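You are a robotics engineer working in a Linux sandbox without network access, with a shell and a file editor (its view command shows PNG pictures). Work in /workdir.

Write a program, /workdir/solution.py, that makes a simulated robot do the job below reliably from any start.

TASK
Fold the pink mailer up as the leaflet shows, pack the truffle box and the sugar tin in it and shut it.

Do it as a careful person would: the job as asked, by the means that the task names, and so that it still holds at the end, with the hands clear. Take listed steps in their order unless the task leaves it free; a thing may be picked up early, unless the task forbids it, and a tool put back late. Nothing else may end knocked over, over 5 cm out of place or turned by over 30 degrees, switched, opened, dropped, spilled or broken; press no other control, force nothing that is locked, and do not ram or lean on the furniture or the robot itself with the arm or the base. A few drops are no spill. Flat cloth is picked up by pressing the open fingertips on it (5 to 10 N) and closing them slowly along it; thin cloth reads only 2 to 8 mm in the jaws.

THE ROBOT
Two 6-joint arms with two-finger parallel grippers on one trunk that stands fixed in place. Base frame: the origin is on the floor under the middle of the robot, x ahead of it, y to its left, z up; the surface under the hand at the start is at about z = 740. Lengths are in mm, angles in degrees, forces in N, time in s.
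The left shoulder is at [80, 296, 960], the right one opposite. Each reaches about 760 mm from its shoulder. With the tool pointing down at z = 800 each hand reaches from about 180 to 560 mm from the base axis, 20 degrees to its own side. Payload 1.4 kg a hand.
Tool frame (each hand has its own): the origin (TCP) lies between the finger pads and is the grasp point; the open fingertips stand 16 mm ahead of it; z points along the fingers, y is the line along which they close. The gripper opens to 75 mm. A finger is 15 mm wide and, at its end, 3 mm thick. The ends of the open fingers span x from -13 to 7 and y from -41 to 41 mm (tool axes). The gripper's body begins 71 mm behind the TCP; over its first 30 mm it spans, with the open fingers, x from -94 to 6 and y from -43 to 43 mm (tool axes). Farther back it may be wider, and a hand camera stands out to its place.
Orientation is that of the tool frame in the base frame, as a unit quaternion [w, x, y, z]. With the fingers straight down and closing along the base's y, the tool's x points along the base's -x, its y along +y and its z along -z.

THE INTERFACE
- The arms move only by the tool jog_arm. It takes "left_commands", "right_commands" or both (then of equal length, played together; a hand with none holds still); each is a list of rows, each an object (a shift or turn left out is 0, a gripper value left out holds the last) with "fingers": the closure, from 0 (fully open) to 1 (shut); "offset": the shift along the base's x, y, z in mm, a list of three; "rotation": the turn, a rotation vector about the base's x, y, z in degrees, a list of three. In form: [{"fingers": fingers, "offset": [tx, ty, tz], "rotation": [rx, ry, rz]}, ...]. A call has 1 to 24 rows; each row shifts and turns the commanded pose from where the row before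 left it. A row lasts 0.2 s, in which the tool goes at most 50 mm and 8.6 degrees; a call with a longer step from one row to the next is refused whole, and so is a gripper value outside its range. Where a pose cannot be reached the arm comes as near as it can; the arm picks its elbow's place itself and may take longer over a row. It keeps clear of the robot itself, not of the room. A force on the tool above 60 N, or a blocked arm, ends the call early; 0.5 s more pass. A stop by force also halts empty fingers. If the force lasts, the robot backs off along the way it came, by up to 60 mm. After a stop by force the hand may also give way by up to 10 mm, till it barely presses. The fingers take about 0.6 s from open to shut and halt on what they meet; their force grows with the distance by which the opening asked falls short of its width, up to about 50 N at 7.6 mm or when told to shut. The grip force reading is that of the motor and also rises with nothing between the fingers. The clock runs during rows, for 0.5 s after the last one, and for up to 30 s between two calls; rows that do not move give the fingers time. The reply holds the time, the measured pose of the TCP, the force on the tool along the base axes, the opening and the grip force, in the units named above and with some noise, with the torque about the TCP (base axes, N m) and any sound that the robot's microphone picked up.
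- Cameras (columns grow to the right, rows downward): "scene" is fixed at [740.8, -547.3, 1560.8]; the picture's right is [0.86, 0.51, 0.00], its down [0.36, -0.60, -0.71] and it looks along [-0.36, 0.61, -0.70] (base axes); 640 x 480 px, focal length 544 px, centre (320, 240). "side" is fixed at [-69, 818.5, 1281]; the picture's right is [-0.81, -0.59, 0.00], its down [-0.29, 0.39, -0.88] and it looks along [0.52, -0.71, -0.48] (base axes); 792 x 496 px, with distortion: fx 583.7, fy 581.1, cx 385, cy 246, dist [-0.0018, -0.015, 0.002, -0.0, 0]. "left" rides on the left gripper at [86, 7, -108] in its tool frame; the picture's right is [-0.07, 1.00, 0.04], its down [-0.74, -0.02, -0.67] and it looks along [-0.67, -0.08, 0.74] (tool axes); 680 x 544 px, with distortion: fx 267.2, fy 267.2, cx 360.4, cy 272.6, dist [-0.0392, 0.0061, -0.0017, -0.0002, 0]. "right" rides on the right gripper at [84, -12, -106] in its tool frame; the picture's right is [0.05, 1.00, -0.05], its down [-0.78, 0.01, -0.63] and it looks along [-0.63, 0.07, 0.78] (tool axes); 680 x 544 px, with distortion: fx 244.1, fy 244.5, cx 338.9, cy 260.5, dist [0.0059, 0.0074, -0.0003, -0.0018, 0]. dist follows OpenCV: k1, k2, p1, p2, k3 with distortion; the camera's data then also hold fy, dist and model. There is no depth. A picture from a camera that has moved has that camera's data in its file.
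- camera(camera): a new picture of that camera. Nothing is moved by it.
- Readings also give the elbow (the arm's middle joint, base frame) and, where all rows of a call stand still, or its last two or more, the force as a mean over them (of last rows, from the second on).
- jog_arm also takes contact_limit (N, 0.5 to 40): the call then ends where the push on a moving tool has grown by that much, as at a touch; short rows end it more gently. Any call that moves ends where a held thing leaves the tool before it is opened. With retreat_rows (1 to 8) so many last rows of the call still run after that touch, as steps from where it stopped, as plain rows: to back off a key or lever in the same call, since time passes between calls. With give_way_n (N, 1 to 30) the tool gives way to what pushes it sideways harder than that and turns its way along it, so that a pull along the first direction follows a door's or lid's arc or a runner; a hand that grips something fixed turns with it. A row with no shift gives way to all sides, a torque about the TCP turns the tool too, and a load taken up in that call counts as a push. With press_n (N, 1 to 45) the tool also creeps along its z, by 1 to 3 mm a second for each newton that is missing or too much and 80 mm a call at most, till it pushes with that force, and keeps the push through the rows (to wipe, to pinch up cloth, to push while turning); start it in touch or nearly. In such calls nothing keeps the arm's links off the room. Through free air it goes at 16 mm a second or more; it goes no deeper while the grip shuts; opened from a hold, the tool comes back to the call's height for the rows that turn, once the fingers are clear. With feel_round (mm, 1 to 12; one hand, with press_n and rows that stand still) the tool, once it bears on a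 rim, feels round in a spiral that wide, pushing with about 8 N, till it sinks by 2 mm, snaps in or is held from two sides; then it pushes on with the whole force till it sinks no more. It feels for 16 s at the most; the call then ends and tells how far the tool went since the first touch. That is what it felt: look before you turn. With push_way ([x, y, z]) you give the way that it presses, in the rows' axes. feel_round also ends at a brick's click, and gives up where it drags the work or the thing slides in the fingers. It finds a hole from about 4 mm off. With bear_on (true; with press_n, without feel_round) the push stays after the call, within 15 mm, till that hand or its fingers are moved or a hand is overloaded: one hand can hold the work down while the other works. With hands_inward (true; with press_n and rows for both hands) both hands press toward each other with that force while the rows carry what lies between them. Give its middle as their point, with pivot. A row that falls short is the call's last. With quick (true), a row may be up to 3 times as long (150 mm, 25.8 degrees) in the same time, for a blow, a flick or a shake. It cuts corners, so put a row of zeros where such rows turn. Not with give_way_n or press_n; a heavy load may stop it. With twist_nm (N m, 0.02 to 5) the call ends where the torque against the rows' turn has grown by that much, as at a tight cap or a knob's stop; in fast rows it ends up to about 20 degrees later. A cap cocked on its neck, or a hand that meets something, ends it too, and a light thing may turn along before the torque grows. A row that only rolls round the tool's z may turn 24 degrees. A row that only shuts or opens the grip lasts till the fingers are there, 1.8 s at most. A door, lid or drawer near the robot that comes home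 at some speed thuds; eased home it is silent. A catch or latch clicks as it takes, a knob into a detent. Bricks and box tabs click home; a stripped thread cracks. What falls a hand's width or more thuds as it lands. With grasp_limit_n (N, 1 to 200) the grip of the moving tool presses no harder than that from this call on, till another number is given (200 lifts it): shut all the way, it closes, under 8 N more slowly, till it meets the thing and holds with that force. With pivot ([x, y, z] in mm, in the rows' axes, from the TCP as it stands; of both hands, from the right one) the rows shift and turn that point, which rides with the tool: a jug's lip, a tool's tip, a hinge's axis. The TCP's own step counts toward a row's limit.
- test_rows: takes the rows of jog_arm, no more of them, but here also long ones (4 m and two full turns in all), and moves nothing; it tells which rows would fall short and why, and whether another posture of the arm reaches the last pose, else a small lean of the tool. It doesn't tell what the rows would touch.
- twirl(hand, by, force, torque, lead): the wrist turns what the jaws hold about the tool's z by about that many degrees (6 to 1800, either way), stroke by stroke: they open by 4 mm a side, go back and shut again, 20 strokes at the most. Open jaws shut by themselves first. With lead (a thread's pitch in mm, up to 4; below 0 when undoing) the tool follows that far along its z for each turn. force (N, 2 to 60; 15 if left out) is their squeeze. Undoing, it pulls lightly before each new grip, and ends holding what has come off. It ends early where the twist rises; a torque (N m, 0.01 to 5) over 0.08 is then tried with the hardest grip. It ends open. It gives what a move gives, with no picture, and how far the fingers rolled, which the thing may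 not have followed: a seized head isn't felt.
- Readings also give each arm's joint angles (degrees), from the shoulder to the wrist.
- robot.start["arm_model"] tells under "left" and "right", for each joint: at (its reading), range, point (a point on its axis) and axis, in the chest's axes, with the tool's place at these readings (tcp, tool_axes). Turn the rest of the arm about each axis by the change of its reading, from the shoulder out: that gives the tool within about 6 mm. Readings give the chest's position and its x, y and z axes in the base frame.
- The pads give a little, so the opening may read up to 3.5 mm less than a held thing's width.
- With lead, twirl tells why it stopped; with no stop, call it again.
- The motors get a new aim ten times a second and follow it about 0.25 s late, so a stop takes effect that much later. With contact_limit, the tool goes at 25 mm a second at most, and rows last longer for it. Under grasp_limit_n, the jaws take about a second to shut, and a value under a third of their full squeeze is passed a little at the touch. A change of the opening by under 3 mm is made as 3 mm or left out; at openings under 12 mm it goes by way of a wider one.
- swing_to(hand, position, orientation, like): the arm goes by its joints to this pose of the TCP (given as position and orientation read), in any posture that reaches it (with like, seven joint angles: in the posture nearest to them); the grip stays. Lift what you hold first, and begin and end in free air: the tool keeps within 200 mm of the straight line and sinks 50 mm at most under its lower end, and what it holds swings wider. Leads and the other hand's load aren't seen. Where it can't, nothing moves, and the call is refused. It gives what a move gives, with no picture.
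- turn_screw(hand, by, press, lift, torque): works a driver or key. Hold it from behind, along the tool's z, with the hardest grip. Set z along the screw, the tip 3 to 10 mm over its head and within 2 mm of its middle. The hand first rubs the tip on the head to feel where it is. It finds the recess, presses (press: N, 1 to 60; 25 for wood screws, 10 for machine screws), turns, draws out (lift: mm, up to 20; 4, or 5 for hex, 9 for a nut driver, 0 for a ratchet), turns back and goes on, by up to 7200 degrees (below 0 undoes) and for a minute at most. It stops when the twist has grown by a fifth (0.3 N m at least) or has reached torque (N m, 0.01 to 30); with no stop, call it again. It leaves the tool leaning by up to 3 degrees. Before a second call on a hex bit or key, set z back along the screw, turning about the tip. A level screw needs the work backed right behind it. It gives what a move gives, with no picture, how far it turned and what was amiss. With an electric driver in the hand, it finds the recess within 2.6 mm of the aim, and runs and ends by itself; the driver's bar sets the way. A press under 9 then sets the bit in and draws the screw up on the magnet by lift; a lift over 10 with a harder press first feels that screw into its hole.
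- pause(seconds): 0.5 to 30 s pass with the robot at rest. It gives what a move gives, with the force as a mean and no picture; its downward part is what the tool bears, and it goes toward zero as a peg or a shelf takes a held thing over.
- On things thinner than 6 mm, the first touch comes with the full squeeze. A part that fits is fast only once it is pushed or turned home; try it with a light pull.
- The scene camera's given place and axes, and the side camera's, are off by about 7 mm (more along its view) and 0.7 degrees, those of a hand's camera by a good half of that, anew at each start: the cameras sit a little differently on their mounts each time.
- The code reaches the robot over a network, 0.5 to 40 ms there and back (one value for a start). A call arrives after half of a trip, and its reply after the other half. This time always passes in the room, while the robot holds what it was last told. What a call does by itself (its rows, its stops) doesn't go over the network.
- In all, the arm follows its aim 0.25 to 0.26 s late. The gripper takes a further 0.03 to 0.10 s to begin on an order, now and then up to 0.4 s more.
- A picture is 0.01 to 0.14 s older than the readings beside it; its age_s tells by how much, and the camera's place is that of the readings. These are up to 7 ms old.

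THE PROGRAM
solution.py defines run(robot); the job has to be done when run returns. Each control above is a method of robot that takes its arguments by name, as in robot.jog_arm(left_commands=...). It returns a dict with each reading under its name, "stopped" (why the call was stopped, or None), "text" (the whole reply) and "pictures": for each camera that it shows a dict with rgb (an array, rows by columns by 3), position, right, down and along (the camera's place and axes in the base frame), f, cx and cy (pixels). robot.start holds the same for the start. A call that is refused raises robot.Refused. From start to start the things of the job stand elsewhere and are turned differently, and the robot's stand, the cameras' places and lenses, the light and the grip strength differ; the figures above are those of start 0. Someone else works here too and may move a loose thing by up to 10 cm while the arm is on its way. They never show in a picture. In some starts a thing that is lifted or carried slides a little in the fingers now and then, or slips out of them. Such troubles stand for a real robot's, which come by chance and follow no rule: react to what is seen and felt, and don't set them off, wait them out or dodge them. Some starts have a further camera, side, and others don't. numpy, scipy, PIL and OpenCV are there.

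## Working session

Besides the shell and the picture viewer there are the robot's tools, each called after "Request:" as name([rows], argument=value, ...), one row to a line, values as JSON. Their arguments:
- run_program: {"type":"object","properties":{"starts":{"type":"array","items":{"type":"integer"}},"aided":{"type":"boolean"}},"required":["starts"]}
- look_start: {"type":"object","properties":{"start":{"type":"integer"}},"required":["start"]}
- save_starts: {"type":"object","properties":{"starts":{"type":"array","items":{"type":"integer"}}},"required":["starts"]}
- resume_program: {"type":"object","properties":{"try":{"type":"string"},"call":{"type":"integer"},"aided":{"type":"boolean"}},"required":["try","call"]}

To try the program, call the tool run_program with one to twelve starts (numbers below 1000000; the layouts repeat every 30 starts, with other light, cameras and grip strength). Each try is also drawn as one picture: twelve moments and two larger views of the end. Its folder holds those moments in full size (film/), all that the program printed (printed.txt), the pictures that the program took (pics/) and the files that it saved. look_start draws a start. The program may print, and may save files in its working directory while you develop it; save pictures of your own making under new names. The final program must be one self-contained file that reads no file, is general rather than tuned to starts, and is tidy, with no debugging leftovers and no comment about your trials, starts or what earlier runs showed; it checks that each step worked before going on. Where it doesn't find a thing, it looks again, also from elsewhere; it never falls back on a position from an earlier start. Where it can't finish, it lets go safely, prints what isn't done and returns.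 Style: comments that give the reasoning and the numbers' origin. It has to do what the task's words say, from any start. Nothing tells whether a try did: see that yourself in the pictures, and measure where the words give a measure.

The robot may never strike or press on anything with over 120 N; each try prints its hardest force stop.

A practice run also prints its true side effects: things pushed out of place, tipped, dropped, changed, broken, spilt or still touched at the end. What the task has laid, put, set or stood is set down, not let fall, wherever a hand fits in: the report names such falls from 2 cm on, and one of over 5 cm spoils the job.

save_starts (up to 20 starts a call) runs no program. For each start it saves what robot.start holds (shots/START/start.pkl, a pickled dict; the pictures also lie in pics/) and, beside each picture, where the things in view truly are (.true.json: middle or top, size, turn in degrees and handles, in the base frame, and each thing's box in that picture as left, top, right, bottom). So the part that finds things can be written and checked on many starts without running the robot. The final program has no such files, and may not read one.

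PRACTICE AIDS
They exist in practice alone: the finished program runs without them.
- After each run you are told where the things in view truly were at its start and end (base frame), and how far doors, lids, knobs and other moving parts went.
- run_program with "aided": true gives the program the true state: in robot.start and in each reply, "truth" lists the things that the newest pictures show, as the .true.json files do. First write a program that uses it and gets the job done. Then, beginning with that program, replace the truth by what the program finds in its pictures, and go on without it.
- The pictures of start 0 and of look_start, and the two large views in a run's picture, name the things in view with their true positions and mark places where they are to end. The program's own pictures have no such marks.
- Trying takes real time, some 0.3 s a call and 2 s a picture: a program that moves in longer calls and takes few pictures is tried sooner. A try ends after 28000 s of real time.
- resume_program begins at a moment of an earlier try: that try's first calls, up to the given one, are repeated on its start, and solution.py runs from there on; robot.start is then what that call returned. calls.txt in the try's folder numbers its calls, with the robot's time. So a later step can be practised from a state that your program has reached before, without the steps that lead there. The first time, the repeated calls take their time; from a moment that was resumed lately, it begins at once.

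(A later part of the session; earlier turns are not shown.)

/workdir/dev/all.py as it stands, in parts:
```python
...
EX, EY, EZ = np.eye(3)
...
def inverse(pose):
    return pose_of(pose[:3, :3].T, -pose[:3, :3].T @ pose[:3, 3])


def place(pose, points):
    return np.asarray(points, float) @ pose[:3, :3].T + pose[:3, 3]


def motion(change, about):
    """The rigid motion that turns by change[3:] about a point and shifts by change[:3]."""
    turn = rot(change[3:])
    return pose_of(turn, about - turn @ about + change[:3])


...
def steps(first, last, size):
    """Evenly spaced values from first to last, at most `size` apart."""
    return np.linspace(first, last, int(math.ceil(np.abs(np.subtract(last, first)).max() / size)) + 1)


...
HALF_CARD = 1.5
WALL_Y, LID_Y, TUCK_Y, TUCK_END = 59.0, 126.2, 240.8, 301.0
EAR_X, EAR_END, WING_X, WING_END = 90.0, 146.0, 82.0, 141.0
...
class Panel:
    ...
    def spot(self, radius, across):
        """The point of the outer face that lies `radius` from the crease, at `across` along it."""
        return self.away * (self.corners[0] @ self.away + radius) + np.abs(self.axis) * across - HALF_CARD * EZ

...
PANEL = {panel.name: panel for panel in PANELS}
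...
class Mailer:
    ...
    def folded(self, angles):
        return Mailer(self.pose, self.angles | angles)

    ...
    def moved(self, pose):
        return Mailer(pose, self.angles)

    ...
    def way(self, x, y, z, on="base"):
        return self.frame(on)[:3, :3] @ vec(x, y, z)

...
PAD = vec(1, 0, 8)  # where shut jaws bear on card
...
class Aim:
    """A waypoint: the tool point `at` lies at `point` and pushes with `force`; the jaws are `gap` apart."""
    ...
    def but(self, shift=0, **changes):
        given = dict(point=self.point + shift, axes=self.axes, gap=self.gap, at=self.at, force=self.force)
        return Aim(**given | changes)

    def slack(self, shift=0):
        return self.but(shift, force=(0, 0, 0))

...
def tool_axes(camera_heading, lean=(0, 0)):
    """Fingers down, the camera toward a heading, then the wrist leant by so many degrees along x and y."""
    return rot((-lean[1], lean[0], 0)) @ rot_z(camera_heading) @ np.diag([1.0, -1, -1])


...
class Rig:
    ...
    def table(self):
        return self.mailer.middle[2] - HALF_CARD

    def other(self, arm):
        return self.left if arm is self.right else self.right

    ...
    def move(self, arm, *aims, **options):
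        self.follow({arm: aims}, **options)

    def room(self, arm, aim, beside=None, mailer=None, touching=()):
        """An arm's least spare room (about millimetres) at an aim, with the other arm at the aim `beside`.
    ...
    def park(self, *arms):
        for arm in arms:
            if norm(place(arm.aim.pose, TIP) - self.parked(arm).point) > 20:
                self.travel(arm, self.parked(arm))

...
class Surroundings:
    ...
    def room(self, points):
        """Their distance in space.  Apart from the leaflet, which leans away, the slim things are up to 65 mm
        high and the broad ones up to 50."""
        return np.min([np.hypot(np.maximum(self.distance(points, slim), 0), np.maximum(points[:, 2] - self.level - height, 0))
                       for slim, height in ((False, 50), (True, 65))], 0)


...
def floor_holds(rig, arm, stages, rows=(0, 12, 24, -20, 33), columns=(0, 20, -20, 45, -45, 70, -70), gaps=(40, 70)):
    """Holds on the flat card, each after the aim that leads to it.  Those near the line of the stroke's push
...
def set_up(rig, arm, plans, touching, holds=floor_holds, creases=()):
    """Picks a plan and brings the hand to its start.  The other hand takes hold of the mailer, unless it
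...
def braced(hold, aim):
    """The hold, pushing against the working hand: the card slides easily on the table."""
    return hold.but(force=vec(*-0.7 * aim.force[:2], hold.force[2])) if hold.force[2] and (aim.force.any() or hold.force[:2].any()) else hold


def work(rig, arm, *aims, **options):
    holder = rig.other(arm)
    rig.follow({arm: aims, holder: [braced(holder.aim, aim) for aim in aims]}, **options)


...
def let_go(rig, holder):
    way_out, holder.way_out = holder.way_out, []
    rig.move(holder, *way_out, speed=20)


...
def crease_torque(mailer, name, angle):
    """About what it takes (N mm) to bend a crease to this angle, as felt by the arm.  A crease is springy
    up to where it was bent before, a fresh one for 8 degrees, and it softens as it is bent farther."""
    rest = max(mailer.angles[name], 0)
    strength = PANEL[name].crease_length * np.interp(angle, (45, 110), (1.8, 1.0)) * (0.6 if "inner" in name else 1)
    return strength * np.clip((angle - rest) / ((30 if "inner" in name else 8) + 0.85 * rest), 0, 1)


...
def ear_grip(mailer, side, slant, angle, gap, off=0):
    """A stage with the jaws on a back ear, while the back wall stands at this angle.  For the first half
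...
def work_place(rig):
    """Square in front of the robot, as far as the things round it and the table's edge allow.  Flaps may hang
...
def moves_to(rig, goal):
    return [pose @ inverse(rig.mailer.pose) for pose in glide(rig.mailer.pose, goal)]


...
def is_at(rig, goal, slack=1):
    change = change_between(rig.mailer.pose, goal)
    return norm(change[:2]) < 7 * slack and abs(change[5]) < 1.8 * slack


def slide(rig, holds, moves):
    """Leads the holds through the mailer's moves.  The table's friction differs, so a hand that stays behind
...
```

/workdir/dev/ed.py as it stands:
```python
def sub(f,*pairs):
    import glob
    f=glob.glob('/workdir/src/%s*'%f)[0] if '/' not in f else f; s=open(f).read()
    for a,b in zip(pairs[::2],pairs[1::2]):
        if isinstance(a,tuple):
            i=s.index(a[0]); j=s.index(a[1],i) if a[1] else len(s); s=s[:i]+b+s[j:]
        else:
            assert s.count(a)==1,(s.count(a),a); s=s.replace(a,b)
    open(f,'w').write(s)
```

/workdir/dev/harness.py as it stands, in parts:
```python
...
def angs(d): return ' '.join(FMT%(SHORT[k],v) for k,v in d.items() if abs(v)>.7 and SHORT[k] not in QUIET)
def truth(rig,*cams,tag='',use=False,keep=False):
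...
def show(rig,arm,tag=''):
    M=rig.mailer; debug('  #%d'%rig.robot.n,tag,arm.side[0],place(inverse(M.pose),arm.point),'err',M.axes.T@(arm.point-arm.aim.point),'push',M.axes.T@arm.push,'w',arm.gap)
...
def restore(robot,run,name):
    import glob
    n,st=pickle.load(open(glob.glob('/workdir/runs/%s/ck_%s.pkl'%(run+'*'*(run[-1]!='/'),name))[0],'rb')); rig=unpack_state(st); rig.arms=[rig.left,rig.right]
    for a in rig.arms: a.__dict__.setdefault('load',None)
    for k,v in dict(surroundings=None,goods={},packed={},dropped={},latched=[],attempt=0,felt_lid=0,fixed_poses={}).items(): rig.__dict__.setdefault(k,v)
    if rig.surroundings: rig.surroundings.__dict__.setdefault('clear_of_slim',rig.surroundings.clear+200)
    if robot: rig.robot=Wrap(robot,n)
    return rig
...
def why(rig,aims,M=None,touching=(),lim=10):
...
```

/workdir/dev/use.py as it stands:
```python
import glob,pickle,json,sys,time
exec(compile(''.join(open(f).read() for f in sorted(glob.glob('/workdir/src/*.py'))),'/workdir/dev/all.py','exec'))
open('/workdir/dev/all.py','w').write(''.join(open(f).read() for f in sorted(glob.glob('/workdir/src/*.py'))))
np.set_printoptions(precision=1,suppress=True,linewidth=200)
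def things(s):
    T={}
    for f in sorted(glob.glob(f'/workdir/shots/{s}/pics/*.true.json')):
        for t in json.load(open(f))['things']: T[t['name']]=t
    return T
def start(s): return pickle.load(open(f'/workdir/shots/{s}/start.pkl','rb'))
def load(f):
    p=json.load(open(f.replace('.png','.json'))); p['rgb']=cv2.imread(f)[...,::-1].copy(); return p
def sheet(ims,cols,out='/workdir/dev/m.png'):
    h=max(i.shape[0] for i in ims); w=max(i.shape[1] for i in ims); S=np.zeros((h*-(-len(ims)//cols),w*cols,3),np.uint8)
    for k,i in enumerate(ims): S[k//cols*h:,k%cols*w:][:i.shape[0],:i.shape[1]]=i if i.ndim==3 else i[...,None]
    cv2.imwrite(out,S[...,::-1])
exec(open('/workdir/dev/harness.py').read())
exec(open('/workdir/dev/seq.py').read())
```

View /workdir/dev/m.png

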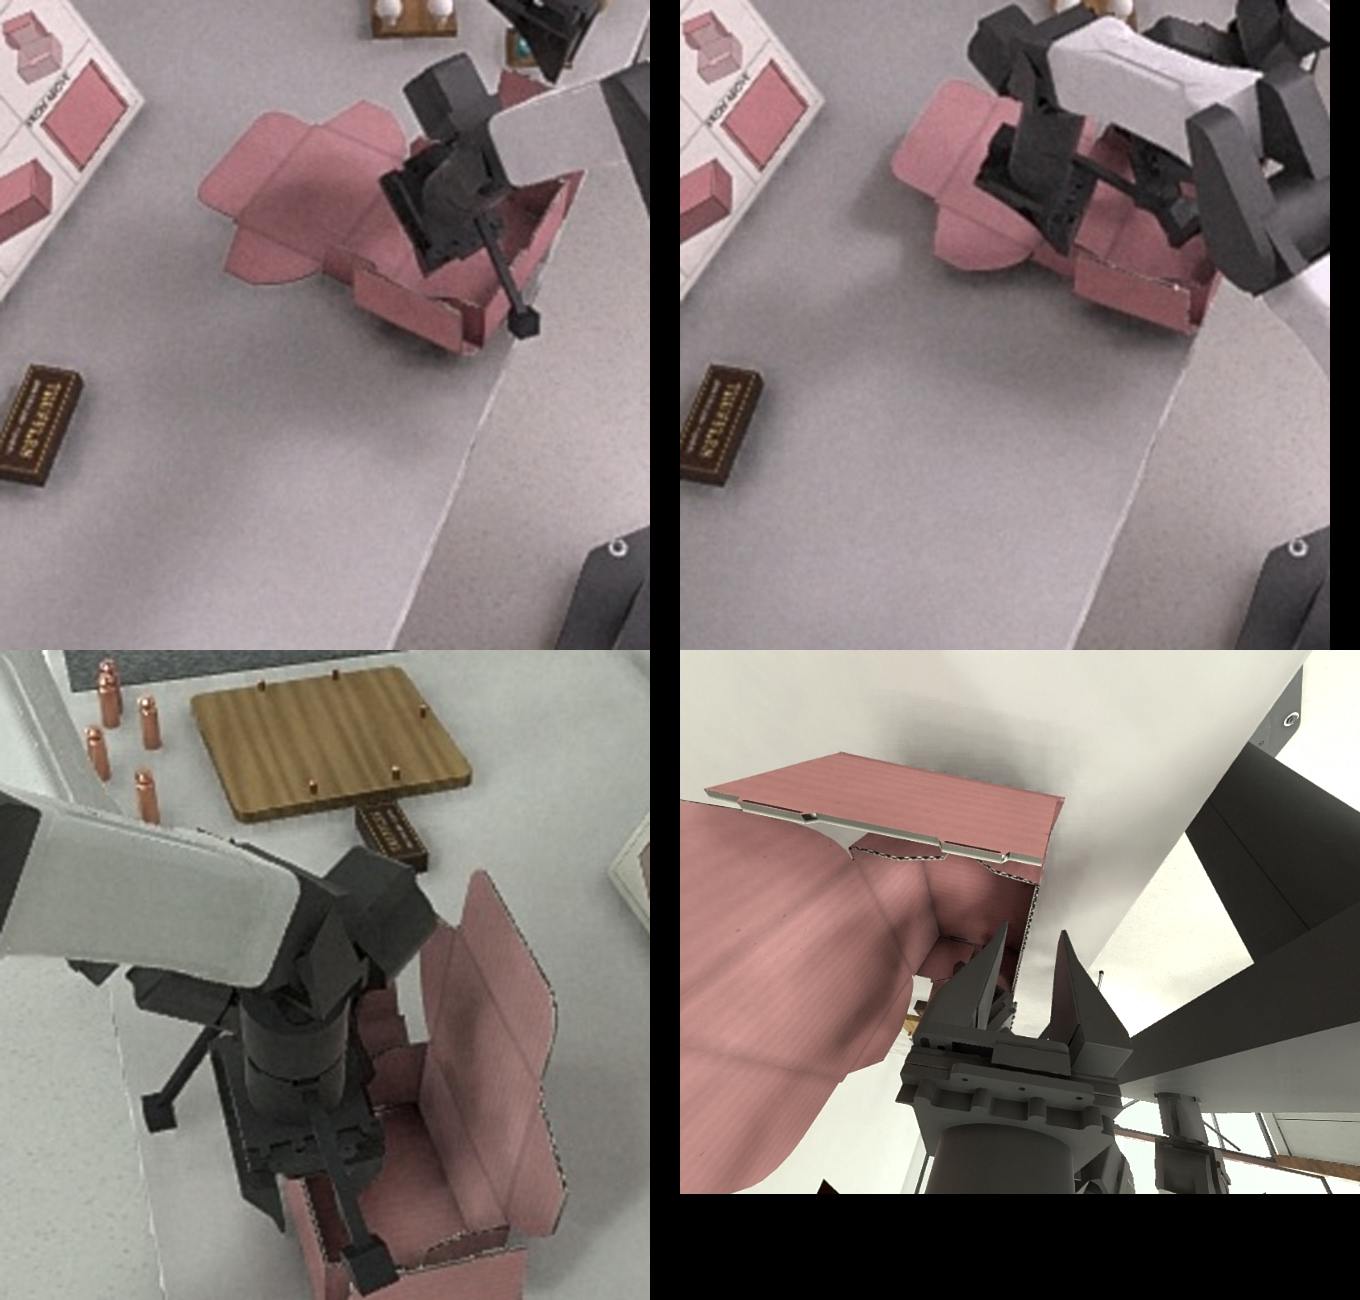

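```bash
cd /workdir/dev; cp -r ../src ../src_bak_113; cat > p.py <<'E'
from ed import sub
sub('i_',('def ear_grip','def tip_stroke'),'''def ear_grip(mailer, side, lean, gap, off=0):
    """A stage with the jaws on a back ear, while the hand leans toward the front."""
    ear, axes = f"{side} back ear", mailer.axes @ tool_axes(-90, (0, -lean))
    point = mailer.point(*PANEL[ear].spot(39, 102) + HALF_CARD * EZ, on=ear)
    return Aim(point - off * axes[:, 2], axes, gap, PAD), mailer


def pulling(stage, y, torque):
    """The stage with the force that gives this torque about the crease at `y`."""
    aim, state = stage
    lever = np.cross(state.way(1, 0, 0), aim.point - state.point(0, y, 0))
    return aim.but(force=lever / (lever @ lever) * torque), state


''',
('        aim, state = ear_grip(tipped','    return [stage(0, 36, 45)'),'''        return pulling(ear_grip(tipped, side, slant, gap, off), -WALL_Y, pull * (crease_torque(mailer, "front wall", angle) + 100))

''',
('def pull_stroke','def plumb_stroke'),'''def pull_stroke(mailer, side, slant):
    """Turns the back wall half way up by an ear.  The grip's twist lifts the lid's weight and a little more."""
    ear, first = f"{side} back ear", max(mailer.angles["back wall"], 0)

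    def stage(angle):
        state = mailer.folded({"back wall": angle, ear: np.interp(angle, (first, first + 20), (mailer.angles[ear], 90))})
        return pulling(ear_grip(state, side, slant + angle - first, 0), WALL_Y, 0.8 * crease_torque(mailer, "back wall", angle))

    return [ear_grip(mailer, side, slant, 36, 45), ear_grip(mailer, side, slant, 36), *map(stage, steps(first, max(50, first + 4), 5))]


def take_over_stroke(mailer, side, slant):
    return [ear_grip(mailer, side, slant, 36, 45), ear_grip(mailer, side, slant, 36),
            ear_grip(mailer.folded({f"{side} back ear": 90}), side, slant, 0)]


def hold_back_wall(rig, arm, angle):
    """Turns the back wall to this angle by the ear in the jaws.  The hand then acts like a weight of 7 N that hangs
    in front of the crease, which keeps the wall up and the tray down without any push along the table."""
    mailer, holds = rig.mailer, []
    for stage in steps(mailer.angles["back wall"], angle, 4):
        pose = motion(np.r_[0, 0, 0, mailer.way(stage - mailer.angles["back wall"], 0, 0)], mailer.point(0, WALL_Y, 0)) @ arm.aim.pose
        point = mailer.point(EAR_X * arm.sign, WALL_Y - np.interp(stage, (50, 88), (52, 38)), 45)
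        holds.append(Aim(point, pose[:3, :3], 0, place(inverse(pose), point), -7 * EZ))
    rig.move(arm, *holds, speed=8)
    rig.mailer = mailer.folded({"back wall": angle, f"{arm.side} back ear": 90})
    free = holds[-1].slack().but(gap=30)
    arm.way_out = [free.but(gap=0), free, free, free.but(-50 * free.axes[:, 2])]
    show(rig, arm); truth(rig, "scene")


def raise_back_wall(rig, arm):
    """No hand can turn with the wall all the way, so the other one turns it half way and then hands it over.
    Leaves this hand holding it."""
    helper = rig.other(arm)
    plans = (partial(pull_stroke, side=helper.side, slant=slant) for slant in (0, 5, 10, 16))
    start, astride, *aims = set_up(rig, helper, plans, [f"{helper.side} back ear"])
    rig.move(helper, start, astride, speed=15)
    rig.move(helper, aims[0], rest=3)
    work(rig, helper, *aims, speed=10)
    show(rig, helper); truth(rig, "scene")
    rig.mailer = rig.mailer.folded({"back wall": max(50, rig.mailer.angles["back wall"] + 4)})
    hold_back_wall(rig, helper, rig.mailer.angles["back wall"])
    let_go(rig, arm)
    plans = (partial(take_over_stroke, side=arm.side, slant=slant) for slant in (2, 6, -2, 10))
    start, astride, grip = set_up(rig, arm, plans, [f"{arm.side} back ear"], creases=["back wall"])
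    rig.move(arm, start, astride, speed=15)
    rig.move(arm, grip, rest=3)
    hold_back_wall(rig, arm, rig.mailer.angles["back wall"])
    let_go(rig, helper)
    rig.park(helper)
    # At 90 degrees the ear would stand on the base, and the wings be in the side walls' way.
    hold_back_wall(rig, arm, 88)
    # With the lid off the table there may be room for the tray at a better place.
    if not is_at(rig, goal := work_place(rig), 2):
        slide(rig, {arm: arm.aim}, moves_to(rig, goal))
        hold_back_wall(rig, arm, 88)


''',
'hold_back_wall(rig, rig.other(arm))','hold_back_wall(rig, rig.other(arm), 88)')
E
python p.py; cat > t.py <<'E'
from use import *
import glob
for run in ('113_start8/','113_start15/','112_start0/','111_start6/','112_start11/'):
  rig=restore(None,run,'rrow'); M=rig.mailer=rig.mailer.moved(work_place(rig)); print(run,M.middle,angs(M.angles))
  for slant in (0,5,10,16):
    st=pull_stroke(M,'right',slant); r=min((rig.room(rig.right,a,None,s,['right back ear']),i) for i,(a,s) in enumerate(st)); best=(-99,)
    if r[0]>-4:
      for above,hold in floor_holds(rig,rig.left,st):
        q=min(min(rig.room(rig.right,a,braced(hold,a),s,['right back ear']),rig.room(rig.left,hold,None,s)) for a,s in st[::3]+st[-1:])
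        if q>best[0]: best=(round(q),place(inverse(M.pose),hold.point)[:2])
        if q>=min(6,r[0]): break
    print('  ',slant,round(r[0]),r[1],why(rig,{rig.right:st[r[1]][0]},st[r[1]][1],['right back ear'],8),best)
    if best[0]>=6: break
  S=st[-1][1]; print('   over',[[round(rig.room(rig.left,a,st[-1][0],s,['left back ear'])) for a,s in take_over_stroke(S,'left',k)] for k in (2,6)])
E
python t.py
```

```text
113_start8/ [418.    0.  753.7] fw=92 lfe=87 lbe=89 low=49 lwt=3 liw=31 rfe=87 rbe=91 row=49 rwt=4 riw=34
   0 -64 0 -64 r own [20 77 14 91  2 23] (-99,)
   5 -53 0 -53 r own [21 76 14 88  0 24] (-99,)
   10 -6 9 -6 r rfe h(90,-116); -2 r fw h(90,-116); 7 r riw h(-6,-68) (-99,)
   16 -10 8 -10 r rfe h(90,-116); -8 r fw h(90,-116); 7 r riw h(-6,-68) (-99,)
   over [[20, 10, 10], [37, 14, 15]]
113_start15/ [442.    0.  745.3] fw=92 lfe=88 lbe=89 low=49 lwt=4 liw=35 rfe=89 rbe=100 row=47 rwt=4 riw=33
   0 -73 0 -73 r own [22 78 14 87  1 20] (-99,)
   5 -62 0 -62 r own [23 77 14 83 -1 20] (-99,)
   10 -5 9 -5 r rfe h(90,-116); -1 r fw h(90,-116) (-99,)
   16 -10 8 -10 r rfe h(90,-116); -7 r fw h(90,-116) (-99,)
   over [[1, 9, 9], [18, 9, 9]]
112_start0/ [390.   0. 744.] fw=91 lfe=87 lbe=90 low=48 lwt=3 liw=34 rfe=88 rbe=93 row=49 rwt=4 riw=33
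   0 0 10 -0 r rfe h(90,-116) (2, array([ 0., 33.]))
   5 -2 10 -2 r rfe h(90,-116); 2 r fw h(90,-116) (-1, array([ 0., 33.]))
   10 -7 9 -7 r rfe h(90,-116); -3 r fw h(90,-116) (-99,)
   16 -12 8 -12 r rfe h(90,-116); -9 r fw h(90,-116) (-99,)
   over [[41, 10, 10], [47, 13, 13]]
111_start6/ [358.    0.  742.3] fw=92 lfe=89 lbe=91 low=49 lwt=6 liw=37 rfe=89 rbe=89 row=49 rwt=3 riw=32
   0 -1 10 -1 r rfe h(90,-116) (1, array([-20.,  12.]))
   5 -1 10 -1 r rfe h(90,-116); 2 r fw h(90,-116) (-1, array([ 0., 24.]))
   10 -6 9 -6 r rfe h(90,-116); -2 r fw h(90,-116) (-99,)
   16 -11 8 -11 r rfe h(90,-116); -8 r fw h(90,-116) (-99,)
   over [[38, 6, 6], [38, 6, 6]]
112_start11/ [418.    0.  747.5] fw=92 lfe=87 lbe=87 low=50 lwt=3 liw=32 rfe=88 rbe=94 row=49 rwt=3 riw=29
   0 -61 0 -61 r own [26 77 14 85 -1 25] (-99,)
   5 -1 9 -1 r rfe h(90,-116); 6 r fw h(90,-116) (-1, array([ 0., 33.]))
   10 -6 9 -6 r rfe h(90,-116); -2 r fw h(90,-116) (-99,)
   16 -10 8 -10 r rfe h(90,-116); -8 r fw h(90,-116) (-99,)
   over [[20, 10, 10], [38, 10, 12]]
```

```bash
cd /workdir/dev; cat > p.py <<'E'
from ed import sub
sub('i_','def ear_grip(mailer, side, lean, gap, off=0):','def ear_grip(mailer, side, spot, lean, gap, off=0):',
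'PANEL[ear].spot(39, 102)','PANEL[ear].spot(*spot)',
'ear_grip(tipped, side, slant, gap, off), -WALL_Y, pull','ear_grip(tipped, side, (41, 102), slant, gap, off), -WALL_Y, pull',
('def pull_stroke','def hold_back_wall'),'''def pull_stroke(mailer, side, slant):
    """Turns the back wall half way up by an ear.  The grip's twist lifts the lid's weight and a little more.
    From farther back on the ear the camera would strike the front wall."""
    ear, first = f"{side} back ear", max(mailer.angles["back wall"], 0)
    grip = partial(ear_grip, side=side, spot=(41, 84))

    def stage(angle):
        state = mailer.folded({"back wall": angle, ear: np.interp(angle, (first, first + 20), (mailer.angles[ear], 90))})
        return pulling(grip(state, lean=slant + angle - first, gap=0), WALL_Y, 0.7 * crease_torque(mailer, "back wall", angle))

    return [grip(mailer, lean=slant, gap=36, off=45), grip(mailer, lean=slant, gap=36),
            *map(stage, steps(first, max(HAND_OVER, first + 4), 5))]


def take_over_stroke(mailer, side, slant):
    """High on the ear, so that the fingers will clear the front ear."""
    grip = partial(ear_grip, side=side, spot=(35, 106), lean=slant)
    return [grip(mailer, gap=36, off=45), grip(mailer, gap=36), grip(mailer.folded({f"{side} back ear": 90}), gap=0)]


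''',
'max(50, rig.mailer.angles["back wall"] + 4)','max(HAND_OVER, rig.mailer.angles["back wall"] + 4)',
'np.interp(stage, (50, 88), (52, 38))','np.interp(stage, (HAND_OVER, 88), (52, 38))',
'for slant in (0, 5, 10, 16))','for slant in (0, 3, 6, 10, 14))',
'''

def crease_torque(''','''
HAND_OVER = 46  # the back wall's angle when it goes from one hand to the other


def crease_torque(''')
E
python p.py; sed -i 's/(0,5,10,16)/(0,3,6,10)/' t.py; python t.py; grep -n "HAND_OVER" ../src/*.py | cut -c1-120
```

```text
113_start8/ [418.    0.  753.7] fw=92 lfe=87 lbe=89 low=49 lwt=3 liw=31 rfe=87 rbe=91 row=49 rwt=4 riw=34
   0 -56 0 -56 r own [21 76 14 92  2 24] (-99,)
   3 1 0 1 r own [22 72 22 85  0 24] (1, array([-45.,  24.]))
   6 4 9 4 r rfe h(90,-116); 7 r riw h(-6,-68) (2, array([-45.,  24.]))
   10 0 8 -0 r rfe h(90,-116); 7 r riw h(-6,-68) (1, array([-45.,   0.]))
   over [[11, 15, 15], [28, 16, 16]]
113_start15/ [442.    0.  745.3] fw=92 lfe=88 lbe=89 low=49 lwt=4 liw=35 rfe=89 rbe=100 row=47 rwt=4 riw=33
   0 -66 0 -66 r own [23 77 14 87  1 20] (-99,)
   3 -59 0 -59 r own [23 77 14 85  0 21] (-99,)
   6 -52 0 -52 r own [24 76 14 83 -1 21] (-99,)
   10 0 8 0 r rfe h(90,-116) (2, array([-45.,   0.]))
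   over [[-54, 0, 0], [10, 10, 10]]
112_start0/ [390.   0. 744.] fw=91 lfe=87 lbe=90 low=48 lwt=3 liw=34 rfe=88 rbe=93 row=49 rwt=4 riw=33
   0 6 10 6 r rfe h(90,-116) (1, array([-45.,  12.]))
   3 2 9 2 r rfe h(90,-116) (1, array([-45.,  12.]))
   6 3 9 3 r rfe h(90,-116) (1, array([-45.,  12.]))
   10 -2 8 -2 r rfe h(90,-116) (0, array([-20.,  12.]))
   over [[38, 15, 15], [47, 14, 14]]
111_start6/ [358.    0.  742.3] fw=92 lfe=89 lbe=91 low=49 lwt=6 liw=37 rfe=89 rbe=89 row=49 rwt=3 riw=32
   0 6 10 6 r rfe h(90,-116) (2, array([-20.,  24.]))
   3 2 9 2 r rfe h(90,-116) (2, array([-20.,  24.]))
   6 3 9 3 r rfe h(90,-116) (2, array([-20.,  24.]))
   10 -1 8 -1 r rfe h(90,-116) (0, array([-20.,  12.]))
   over [[39, 10, 9], [38, 6, 6]]
112_start11/ [418.    0.  747.5] fw=92 lfe=87 lbe=87 low=50 lwt=3 liw=32 rfe=88 rbe=94 row=49 rwt=3 riw=29
   0 -53 0 -53 r own [27 76 14 85 -1 26] (-99,)
   3 2 9 2 r rfe h(90,-116) (1, array([-45.,   0.]))
   6 4 9 4 r rfe h(90,-116) (1, array([-45.,   0.]))
   10 0 8 0 r rfe h(90,-116) (0, array([-45.,   0.]))
   over [[12, 14, 15], [29, 11, 13]]
../src/i_flaps.py:6:HAND_OVER = 46  # the back wall's angle when it goes from one hand to the other
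../src/i_flaps.py:245:            *map(stage, steps(first, max(HAND_OVER, first + 4), 5))]
../src/i_flaps.py:260:        point = mailer.point(EAR_X * arm.sign, WALL_Y - np.interp(stage, (HAND_OVER, 88), (52, 38)
../src/i_flaps.py:279:    rig.mailer = rig.mailer.folded({"back wall": max(HAND_OVER, rig.mailer.angles["back wall"] + 4
```

```bash
cd /workdir; cat dev/mk.sh; dev/mk.sh; wc -l src/*.py; cat dev/e.py; cat dev/seq.py; cat dev/harness.py
```

```text
#!/bin/bash
cd /workdir; cat src/*.py dev/harness.py dev/seq.py dev/e.py > solution.py; python -m py_compile solution.py
   156 src/a_geometry.py
   137 src/b_mailer.py
   258 src/c_vision.py
    84 src/d_calibration.py
   327 src/e_motion.py
   136 src/f_table.py
   155 src/g_survey.py
   181 src/h_strokes.py
   414 src/i_flaps.py
   218 src/j1_goods.py
   184 src/j2_place.py
   176 src/k_lid.py
   130 src/m_job.py
  2556 total
def main(robot): go(Rig(Wrap(robot)))

# ---- development harness (not part of the final program) ----
import pickle, os, time, traceback
np.set_printoptions(precision=1,suppress=True,linewidth=200)
SHORT={p.name:''.join(w[0] for w in p.name.split()) for p in PANELS}
class Wrap:
    def __init__(s,robot,n=0): s.r=robot; s.start=robot.start; s.Refused=robot.Refused; s.n=n; s.truth={}; s.pics=[]; s.t=0
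    def __getattr__(s,k):
        def f(**kw):
            s.n+=1; r=getattr(s.r,k)(**kw); s.t=r.get('t',s.t)
            if k=='camera': s.truth.update({t['name']:t for t in r.get('truth') or []}); s.pic=r['pictures'][kw['camera']]
            for l in r['text'].split('\n'):
                if not l.startswith(('left_','right_','chest','t:')): open('texts.txt','a').write('%d %s\n'%(s.n,l[:300]))
                if re.search('sound|short|click|heard|thud|microph',l): debug('  #%d'%s.n,l[:200])
            return r
        return f
QUIET=()
FMT='%s=%.0f'
def angs(d): return ' '.join(FMT%(SHORT[k],v) for k,v in d.items() if abs(v)>.7 and SHORT[k] not in QUIET)
def truth(rig,*cams,tag='',use=False,keep=False):
    R=rig.robot
    if R.start.get('truth') is None: return {}
    if cams and not keep: R.truth={}
    for c in cams: R.camera(camera=c); cv2.imwrite('p%03d_%s.jpg'%(R.n,c),np.asarray(R.pic['rgb'],np.uint8)[...,::-1])
    m=R.truth.get('pink mailer'); A={p.name:R.truth['pink mailer '+p.name]['now'] for p in PANELS[1:] if 'pink mailer '+p.name in R.truth}
    if m: debug('  #%d TRUE'%R.n,tag,[int(v) for v in m['centre']],int(m['yaw']),m['tilt'] or '',angs(A))
    if use: rig.mailer=rig.mailer.folded(A)
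    return A
def show(rig,arm,tag=''):
    M=rig.mailer; debug('  #%d'%rig.robot.n,tag,arm.side[0],place(inverse(M.pose),arm.point),'err',M.axes.T@(arm.point-arm.aim.point),'push',M.axes.T@arm.push,'w',arm.gap)
_look=look
def tangles(R): return {p.name:R.truth['pink mailer '+p.name]['now'] for p in PANELS[1:] if 'pink mailer '+p.name in R.truth}
def look(rig,*arms,**kw):
    R=rig.robot; R.truth={}; guess=rig.mailer; got=[]
    def spy(f):
        def g(a):
            v=f(a); got.append(({**R.pic,'rgb':cv2.imencode('.png',np.asarray(R.pic['rgb'],np.uint8),[cv2.IMWRITE_PNG_COMPRESSION,1])[1]},getattr(a,'side',None),v.pose,v.anchor,np.packbits(v.hidden))); return v
        return g
    rig.view,rig.fixed_view=spy(rig.view),spy(rig.fixed_view); r=0
    try: r=_look(rig,*arms,**kw)
    finally:
        del rig.view,rig.fixed_view
        pickle.dump(dict(views=got,pose=guess.pose,angles=guess.angles,kw=kw,truth=R.truth,out=(rig.mailer.pose,rig.mailer.angles)),open('look%03d.pkl'%R.n,'wb'))
        M=rig.mailer; T=M.folded(tangles(R))
        debug('#%d look'%R.n,''.join(a.side[0] for a in arms),'%.2f'%r,M.middle[:2],'%.1f'%heading(M.axes[:,0]),*['%s=%.0f'%(SHORT[k],M.bend(k))+('(%+.0f)'%(M.bend(k)-T.bend(k)) if R.truth else '') for k in kw.get('creases') or {}])
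    return r
def pack_state(o):
    if isinstance(o,(list,tuple)): return type(o)(pack_state(x) for x in o)
    if isinstance(o,dict): return {k:pack_state(v) for k,v in o.items()}
    if type(o).__name__ in globals() and hasattr(o,'__dict__'): return {'__cls':type(o).__name__,**{k:pack_state(v) for k,v in o.__dict__.items() if k not in('robot','arms','shapes')}}
    return o
def unpack_state(o):
    if isinstance(o,(list,tuple)): return type(o)(unpack_state(x) for x in o)
    if isinstance(o,dict):
        d={k:unpack_state(v) for k,v in o.items() if k!='__cls'}
        if '__cls' not in o: return d
        x=object.__new__(globals()[o['__cls']]); x.__dict__.update(d)
        if o['__cls']=='Aim': x.shapes={}
        if o['__cls']=='Mailer': x.__init__(x.pose,x.angles)
        return x
    return o
def save(rig,name):
    pickle.dump((rig.robot.n,pack_state(rig)),open('ck_%s.pkl'%name,'wb')); open('cks.txt','a').write('%s %d %.0f\n'%(name,rig.robot.n,rig.robot.t))
def restore(robot,run,name):
    import glob
    n,st=pickle.load(open(glob.glob('/workdir/runs/%s/ck_%s.pkl'%(run+'*'*(run[-1]!='/'),name))[0],'rb')); rig=unpack_state(st); rig.arms=[rig.left,rig.right]
    for a in rig.arms: a.__dict__.setdefault('load',None)
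    for k,v in dict(surroundings=None,goods={},packed={},dropped={},latched=[],attempt=0,felt_lid=0,fixed_poses={}).items(): rig.__dict__.setdefault(k,v)
    if rig.surroundings: rig.surroundings.__dict__.setdefault('clear_of_slim',rig.surroundings.clear+200)
    if robot: rig.robot=Wrap(robot,n)
    return rig
VERBOSE=False
def debug(*a):
    t=re.sub(' +',' ',' '.join(str({k:v for k,v in x.items() if isinstance(v,(int,float,str))} if isinstance(x,dict) else x) for x in a)).replace('[ ','[')
    open('log.txt','a').write(t+'\n')
    if VERBOSE: print(t)
def note(*a): open('notes.txt','a').write(' '.join(str({k:v for k,v in x.items() if isinstance(v,(int,float,str))} if isinstance(x,dict) else x) for x in a)+'\n')
_Step=Step.__init__
def _si(s,text,action,is_done,creases=()):
    def act():
        rig=action.args[0]; name=''.join(w[0] for w in text.split() if w!='the'); debug('==',text,rig.attempt)
        try: action()
        finally:
            if rig.robot.start.get('truth') is not None: truth(rig,'scene',keep=True)
        save(rig,name+(str(rig.attempt) if rig.attempt else ''))
        if not is_done(): print('not done:',text,angs({k:rig.mailer.angles[k] for k in creases}))
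        if name==UNTIL: raise SystemExit(0)
    _Step(s,text,act,is_done,creases)
Step.__init__=_si; UNTIL=None
_survey=survey
def survey(rig):
    if rig.surroundings is None: _survey(rig); save(rig,'cal')
def go(rig):
    for a in rig.arms: a.read(rig.robot.start)
    global Rig; R0=Rig; Rig=lambda robot:rig
    try: _run(rig.robot)
    finally: Rig=R0
_Tr=Trouble.__init__
def _ti(s,t): _Tr(s,t); debug('TROUBLE',t,*[f.name for f in traceback.extract_stack()[-7:-1]])
Trouble.__init__=_ti
def bname(i):
    n=len(FINGER_BALLS)
    if i<FINGERS: return 'f(%d,%d)'%(FINGER_BALLS[i%n,0],FINGER_BALLS[i%n,2])
    if i<GRIPPER: return 'h(%d,%d)'%(HAND_BALLS[i-FINGERS,0],HAND_BALLS[i-FINGERS,2])
    return 'link%d'%(i-len(RADII))
def why(rig,aims,M=None,touching=(),lim=10):
    M=M or rig.mailer; out=[]; sh=[a.shape_at(b) for a,b in aims.items()]
    for (c,told,own),al,(a,aim) in zip(sh,(touching,()),aims.items()):
        s=a.side[0]; w=a.joints_for(aim); out+=[(own,s+' own %s'%np.round(w[0]+w[1]).astype(int))]
        d=(c[:,2]-RADII)[FINGERS:]-rig.table-8; out+=[(d.min(),s+' table '+bname(d.argmin()+FINGERS))]
        for p in PANELS:
            d=M.distance(c,[n for n in PANEL if n!=p.name])-RADII; d[FINGERS:]-=3; d[:FINGERS]*=2
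            if p.name in [*M.lying(),*al]: d[:FINGERS]=99
            out+=[(d.min(),s+' %s %s'%(SHORT[p.name],bname(d.argmin())))]
    if len(sh)==2:
        for k in (0,1):
            d=cdist(sh[0][k],sh[1][k])-RADII-RADII[:,None]-(3,22)[k]
            if k: d[:GRIPPER,:GRIPPER]=99
            i,j=np.unravel_index(d.argmin(),d.shape); out+=[(d.min(),'arms %s %s'%(bname(i),bname(j)))]
    return '; '.join('%.0f %s'%o for o in sorted(out)[:3] if o[0]<lim)
def whys(rig,arm,stroke,touching,hold=None,lim=8):
    last=None
    for i,(aim,st) in enumerate(stroke):
        w=why(rig,{arm:aim,**({rig.other(arm):hold} if hold else {})},st,touching,lim)
        if w and w!=last: print(' ',i,w)
        last=w
def explain(room,option):
    import sys
    f=sys._getframe(2).f_locals; debug('   room %.0f'%room,sys._getframe(2).f_code.co_name)
    if 'holder' not in f: return
    rig,arm=f['rig'],f['arm']
    if option is None: return
    plan,_,above,hold=option; W=[(why(rig,{arm:aim,rig.other(arm):braced(hold,aim)},st,f['touching'],6),i) for i,(aim,st) in enumerate(plan(rig.mailer))]
    W+=[(why(rig,{arm:aim,rig.other(arm):above},st,f['touching'],6),'above') for aim,st in coarse_first(plan(rig.mailer))[:2]]
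    W=[(w,str(i)) for w,i in W]
    debug('  ',min(((int(w.split()[0]),i,w) for w,i in W if w),default='')[1:],place(inverse(rig.mailer.pose),hold.point)[:2],rig.mailer.axes.T@hold.axes[:,2]*10)
def explain_travel(rig,arm,best,a,b):
    if best[1] is None: return debug('   travel: none',a,b)
    o=rig.other(arm); r=[rig.room(arm,x,o.aim) for x in best[1]]; i=int(np.argmin(r))
    debug('   travel %s %.0f ends %.0f %.0f at %d/%d'%(arm.side[0],best[0],a,b,i,len(r)),why(rig,{arm:best[1][i],o:o.aim},None,(),max(r[i]+3,3)))
_run=run
def run(robot):
    try: main(robot)
    except Exception as e: print('FAIL',repr(e),[(f.name,f.lineno) for f in traceback.extract_tb(e.__traceback__)][2:]); raise SystemExit(1)
CHUNK=0
_work=work
def work(rig,arm,*aims,**o):
    if len(aims)<10 or not CHUNK: return _work(rig,arm,*aims,**o)
    for i in range(0,len(aims),CHUNK):
        _work(rig,arm,*aims[i:i+CHUNK],**o); show(rig,arm); truth(rig,arm.side,*CAMS)
CAMS=()
_View=View.__init__
def _vi(s,p): _View(s,p); s.pic=p
View.__init__=_vi
def dump_views(name,views,**extra):
    pickle.dump(dict(views=[({**v.pic,'rgb':cv2.imencode('.png',np.asarray(v.pic['rgb'],np.uint8))[1]},getattr(v,'side',None),v.pose,v.anchor,np.packbits(v.hidden)) for v in views],**extra),open(name,'wb'))
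def load_views(f):
    d=pickle.load(open(f,'rb')); V=[]
    for p,side,pose,anchor,hid in d['views']:
        v=View({**p,'rgb':cv2.imdecode(p['rgb'],1)}); v.side,v.pose,v.anchor=side,pose,anchor; v.hidden=np.unpackbits(hid)[:v.hidden.size].reshape(v.hidden.shape)
        v.doubt=vec(1.5,1.5,1.5,.35,.35,.35) if side else vec(1,1,1,.3,.3,.2)
        V.append(v)
    return V,d
def seen(rig,arm,tag=''):
    "true tool pose relative to the mailer, from the hand's picture"
    v=rig.view(arm); v.doubt=v.doubt*4; M=rig.mailer.folded({p.name:rig.robot.truth['pink mailer '+p.name]['now'] for p in PANELS[1:] if 'pink mailer '+p.name in rig.robot.truth})
    s=[fit_mailer([v],M,.01) for _ in range(2)][-1][1]; T=inverse(M.pose)@v.pose@inverse(arm.calibration.mount(v.mount)); A=inverse(M.pose)@arm.aim.pose
    print('  #%d'%rig.robot.n,tag,'seen',place(T,arm.aim.at),'rot',change_between(A,T)[3:],'%.2f'%s,'est',place(inverse(M.pose),arm.point),'push',M.axes.T@arm.push,angs(M.angles))
def seen(rig,arm,tag='',_s=seen):
    c=arm.correction; _s(rig,arm,tag); arm.correction=c
def auto(robot,*cands):
    "restores the checkpoint whose arms stand as the robot's do now"
    import glob
    best=None
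    for c in cands:
        for f in glob.glob('/workdir/runs/%s*/ck_%s.pkl'%tuple(c.split(':'))):
            rig=restore(robot,f.split('/')[-2]+'/../'+f.split('/')[-2],f.split('ck_')[-1][:-4]) if 0 else None
            n,st=pickle.load(open(f,'rb')); d=sum(norm(st[s]['reading'][:3,3]-robot.start[s+'_position']) for s in SIDES)
            if best is None or d<best[0]: best=(d,f)
    assert best[0]<6,best
    return restore(robot,best[1].split('/')[-2]+'/',best[1].split('ck_')[-1][:-4])
```

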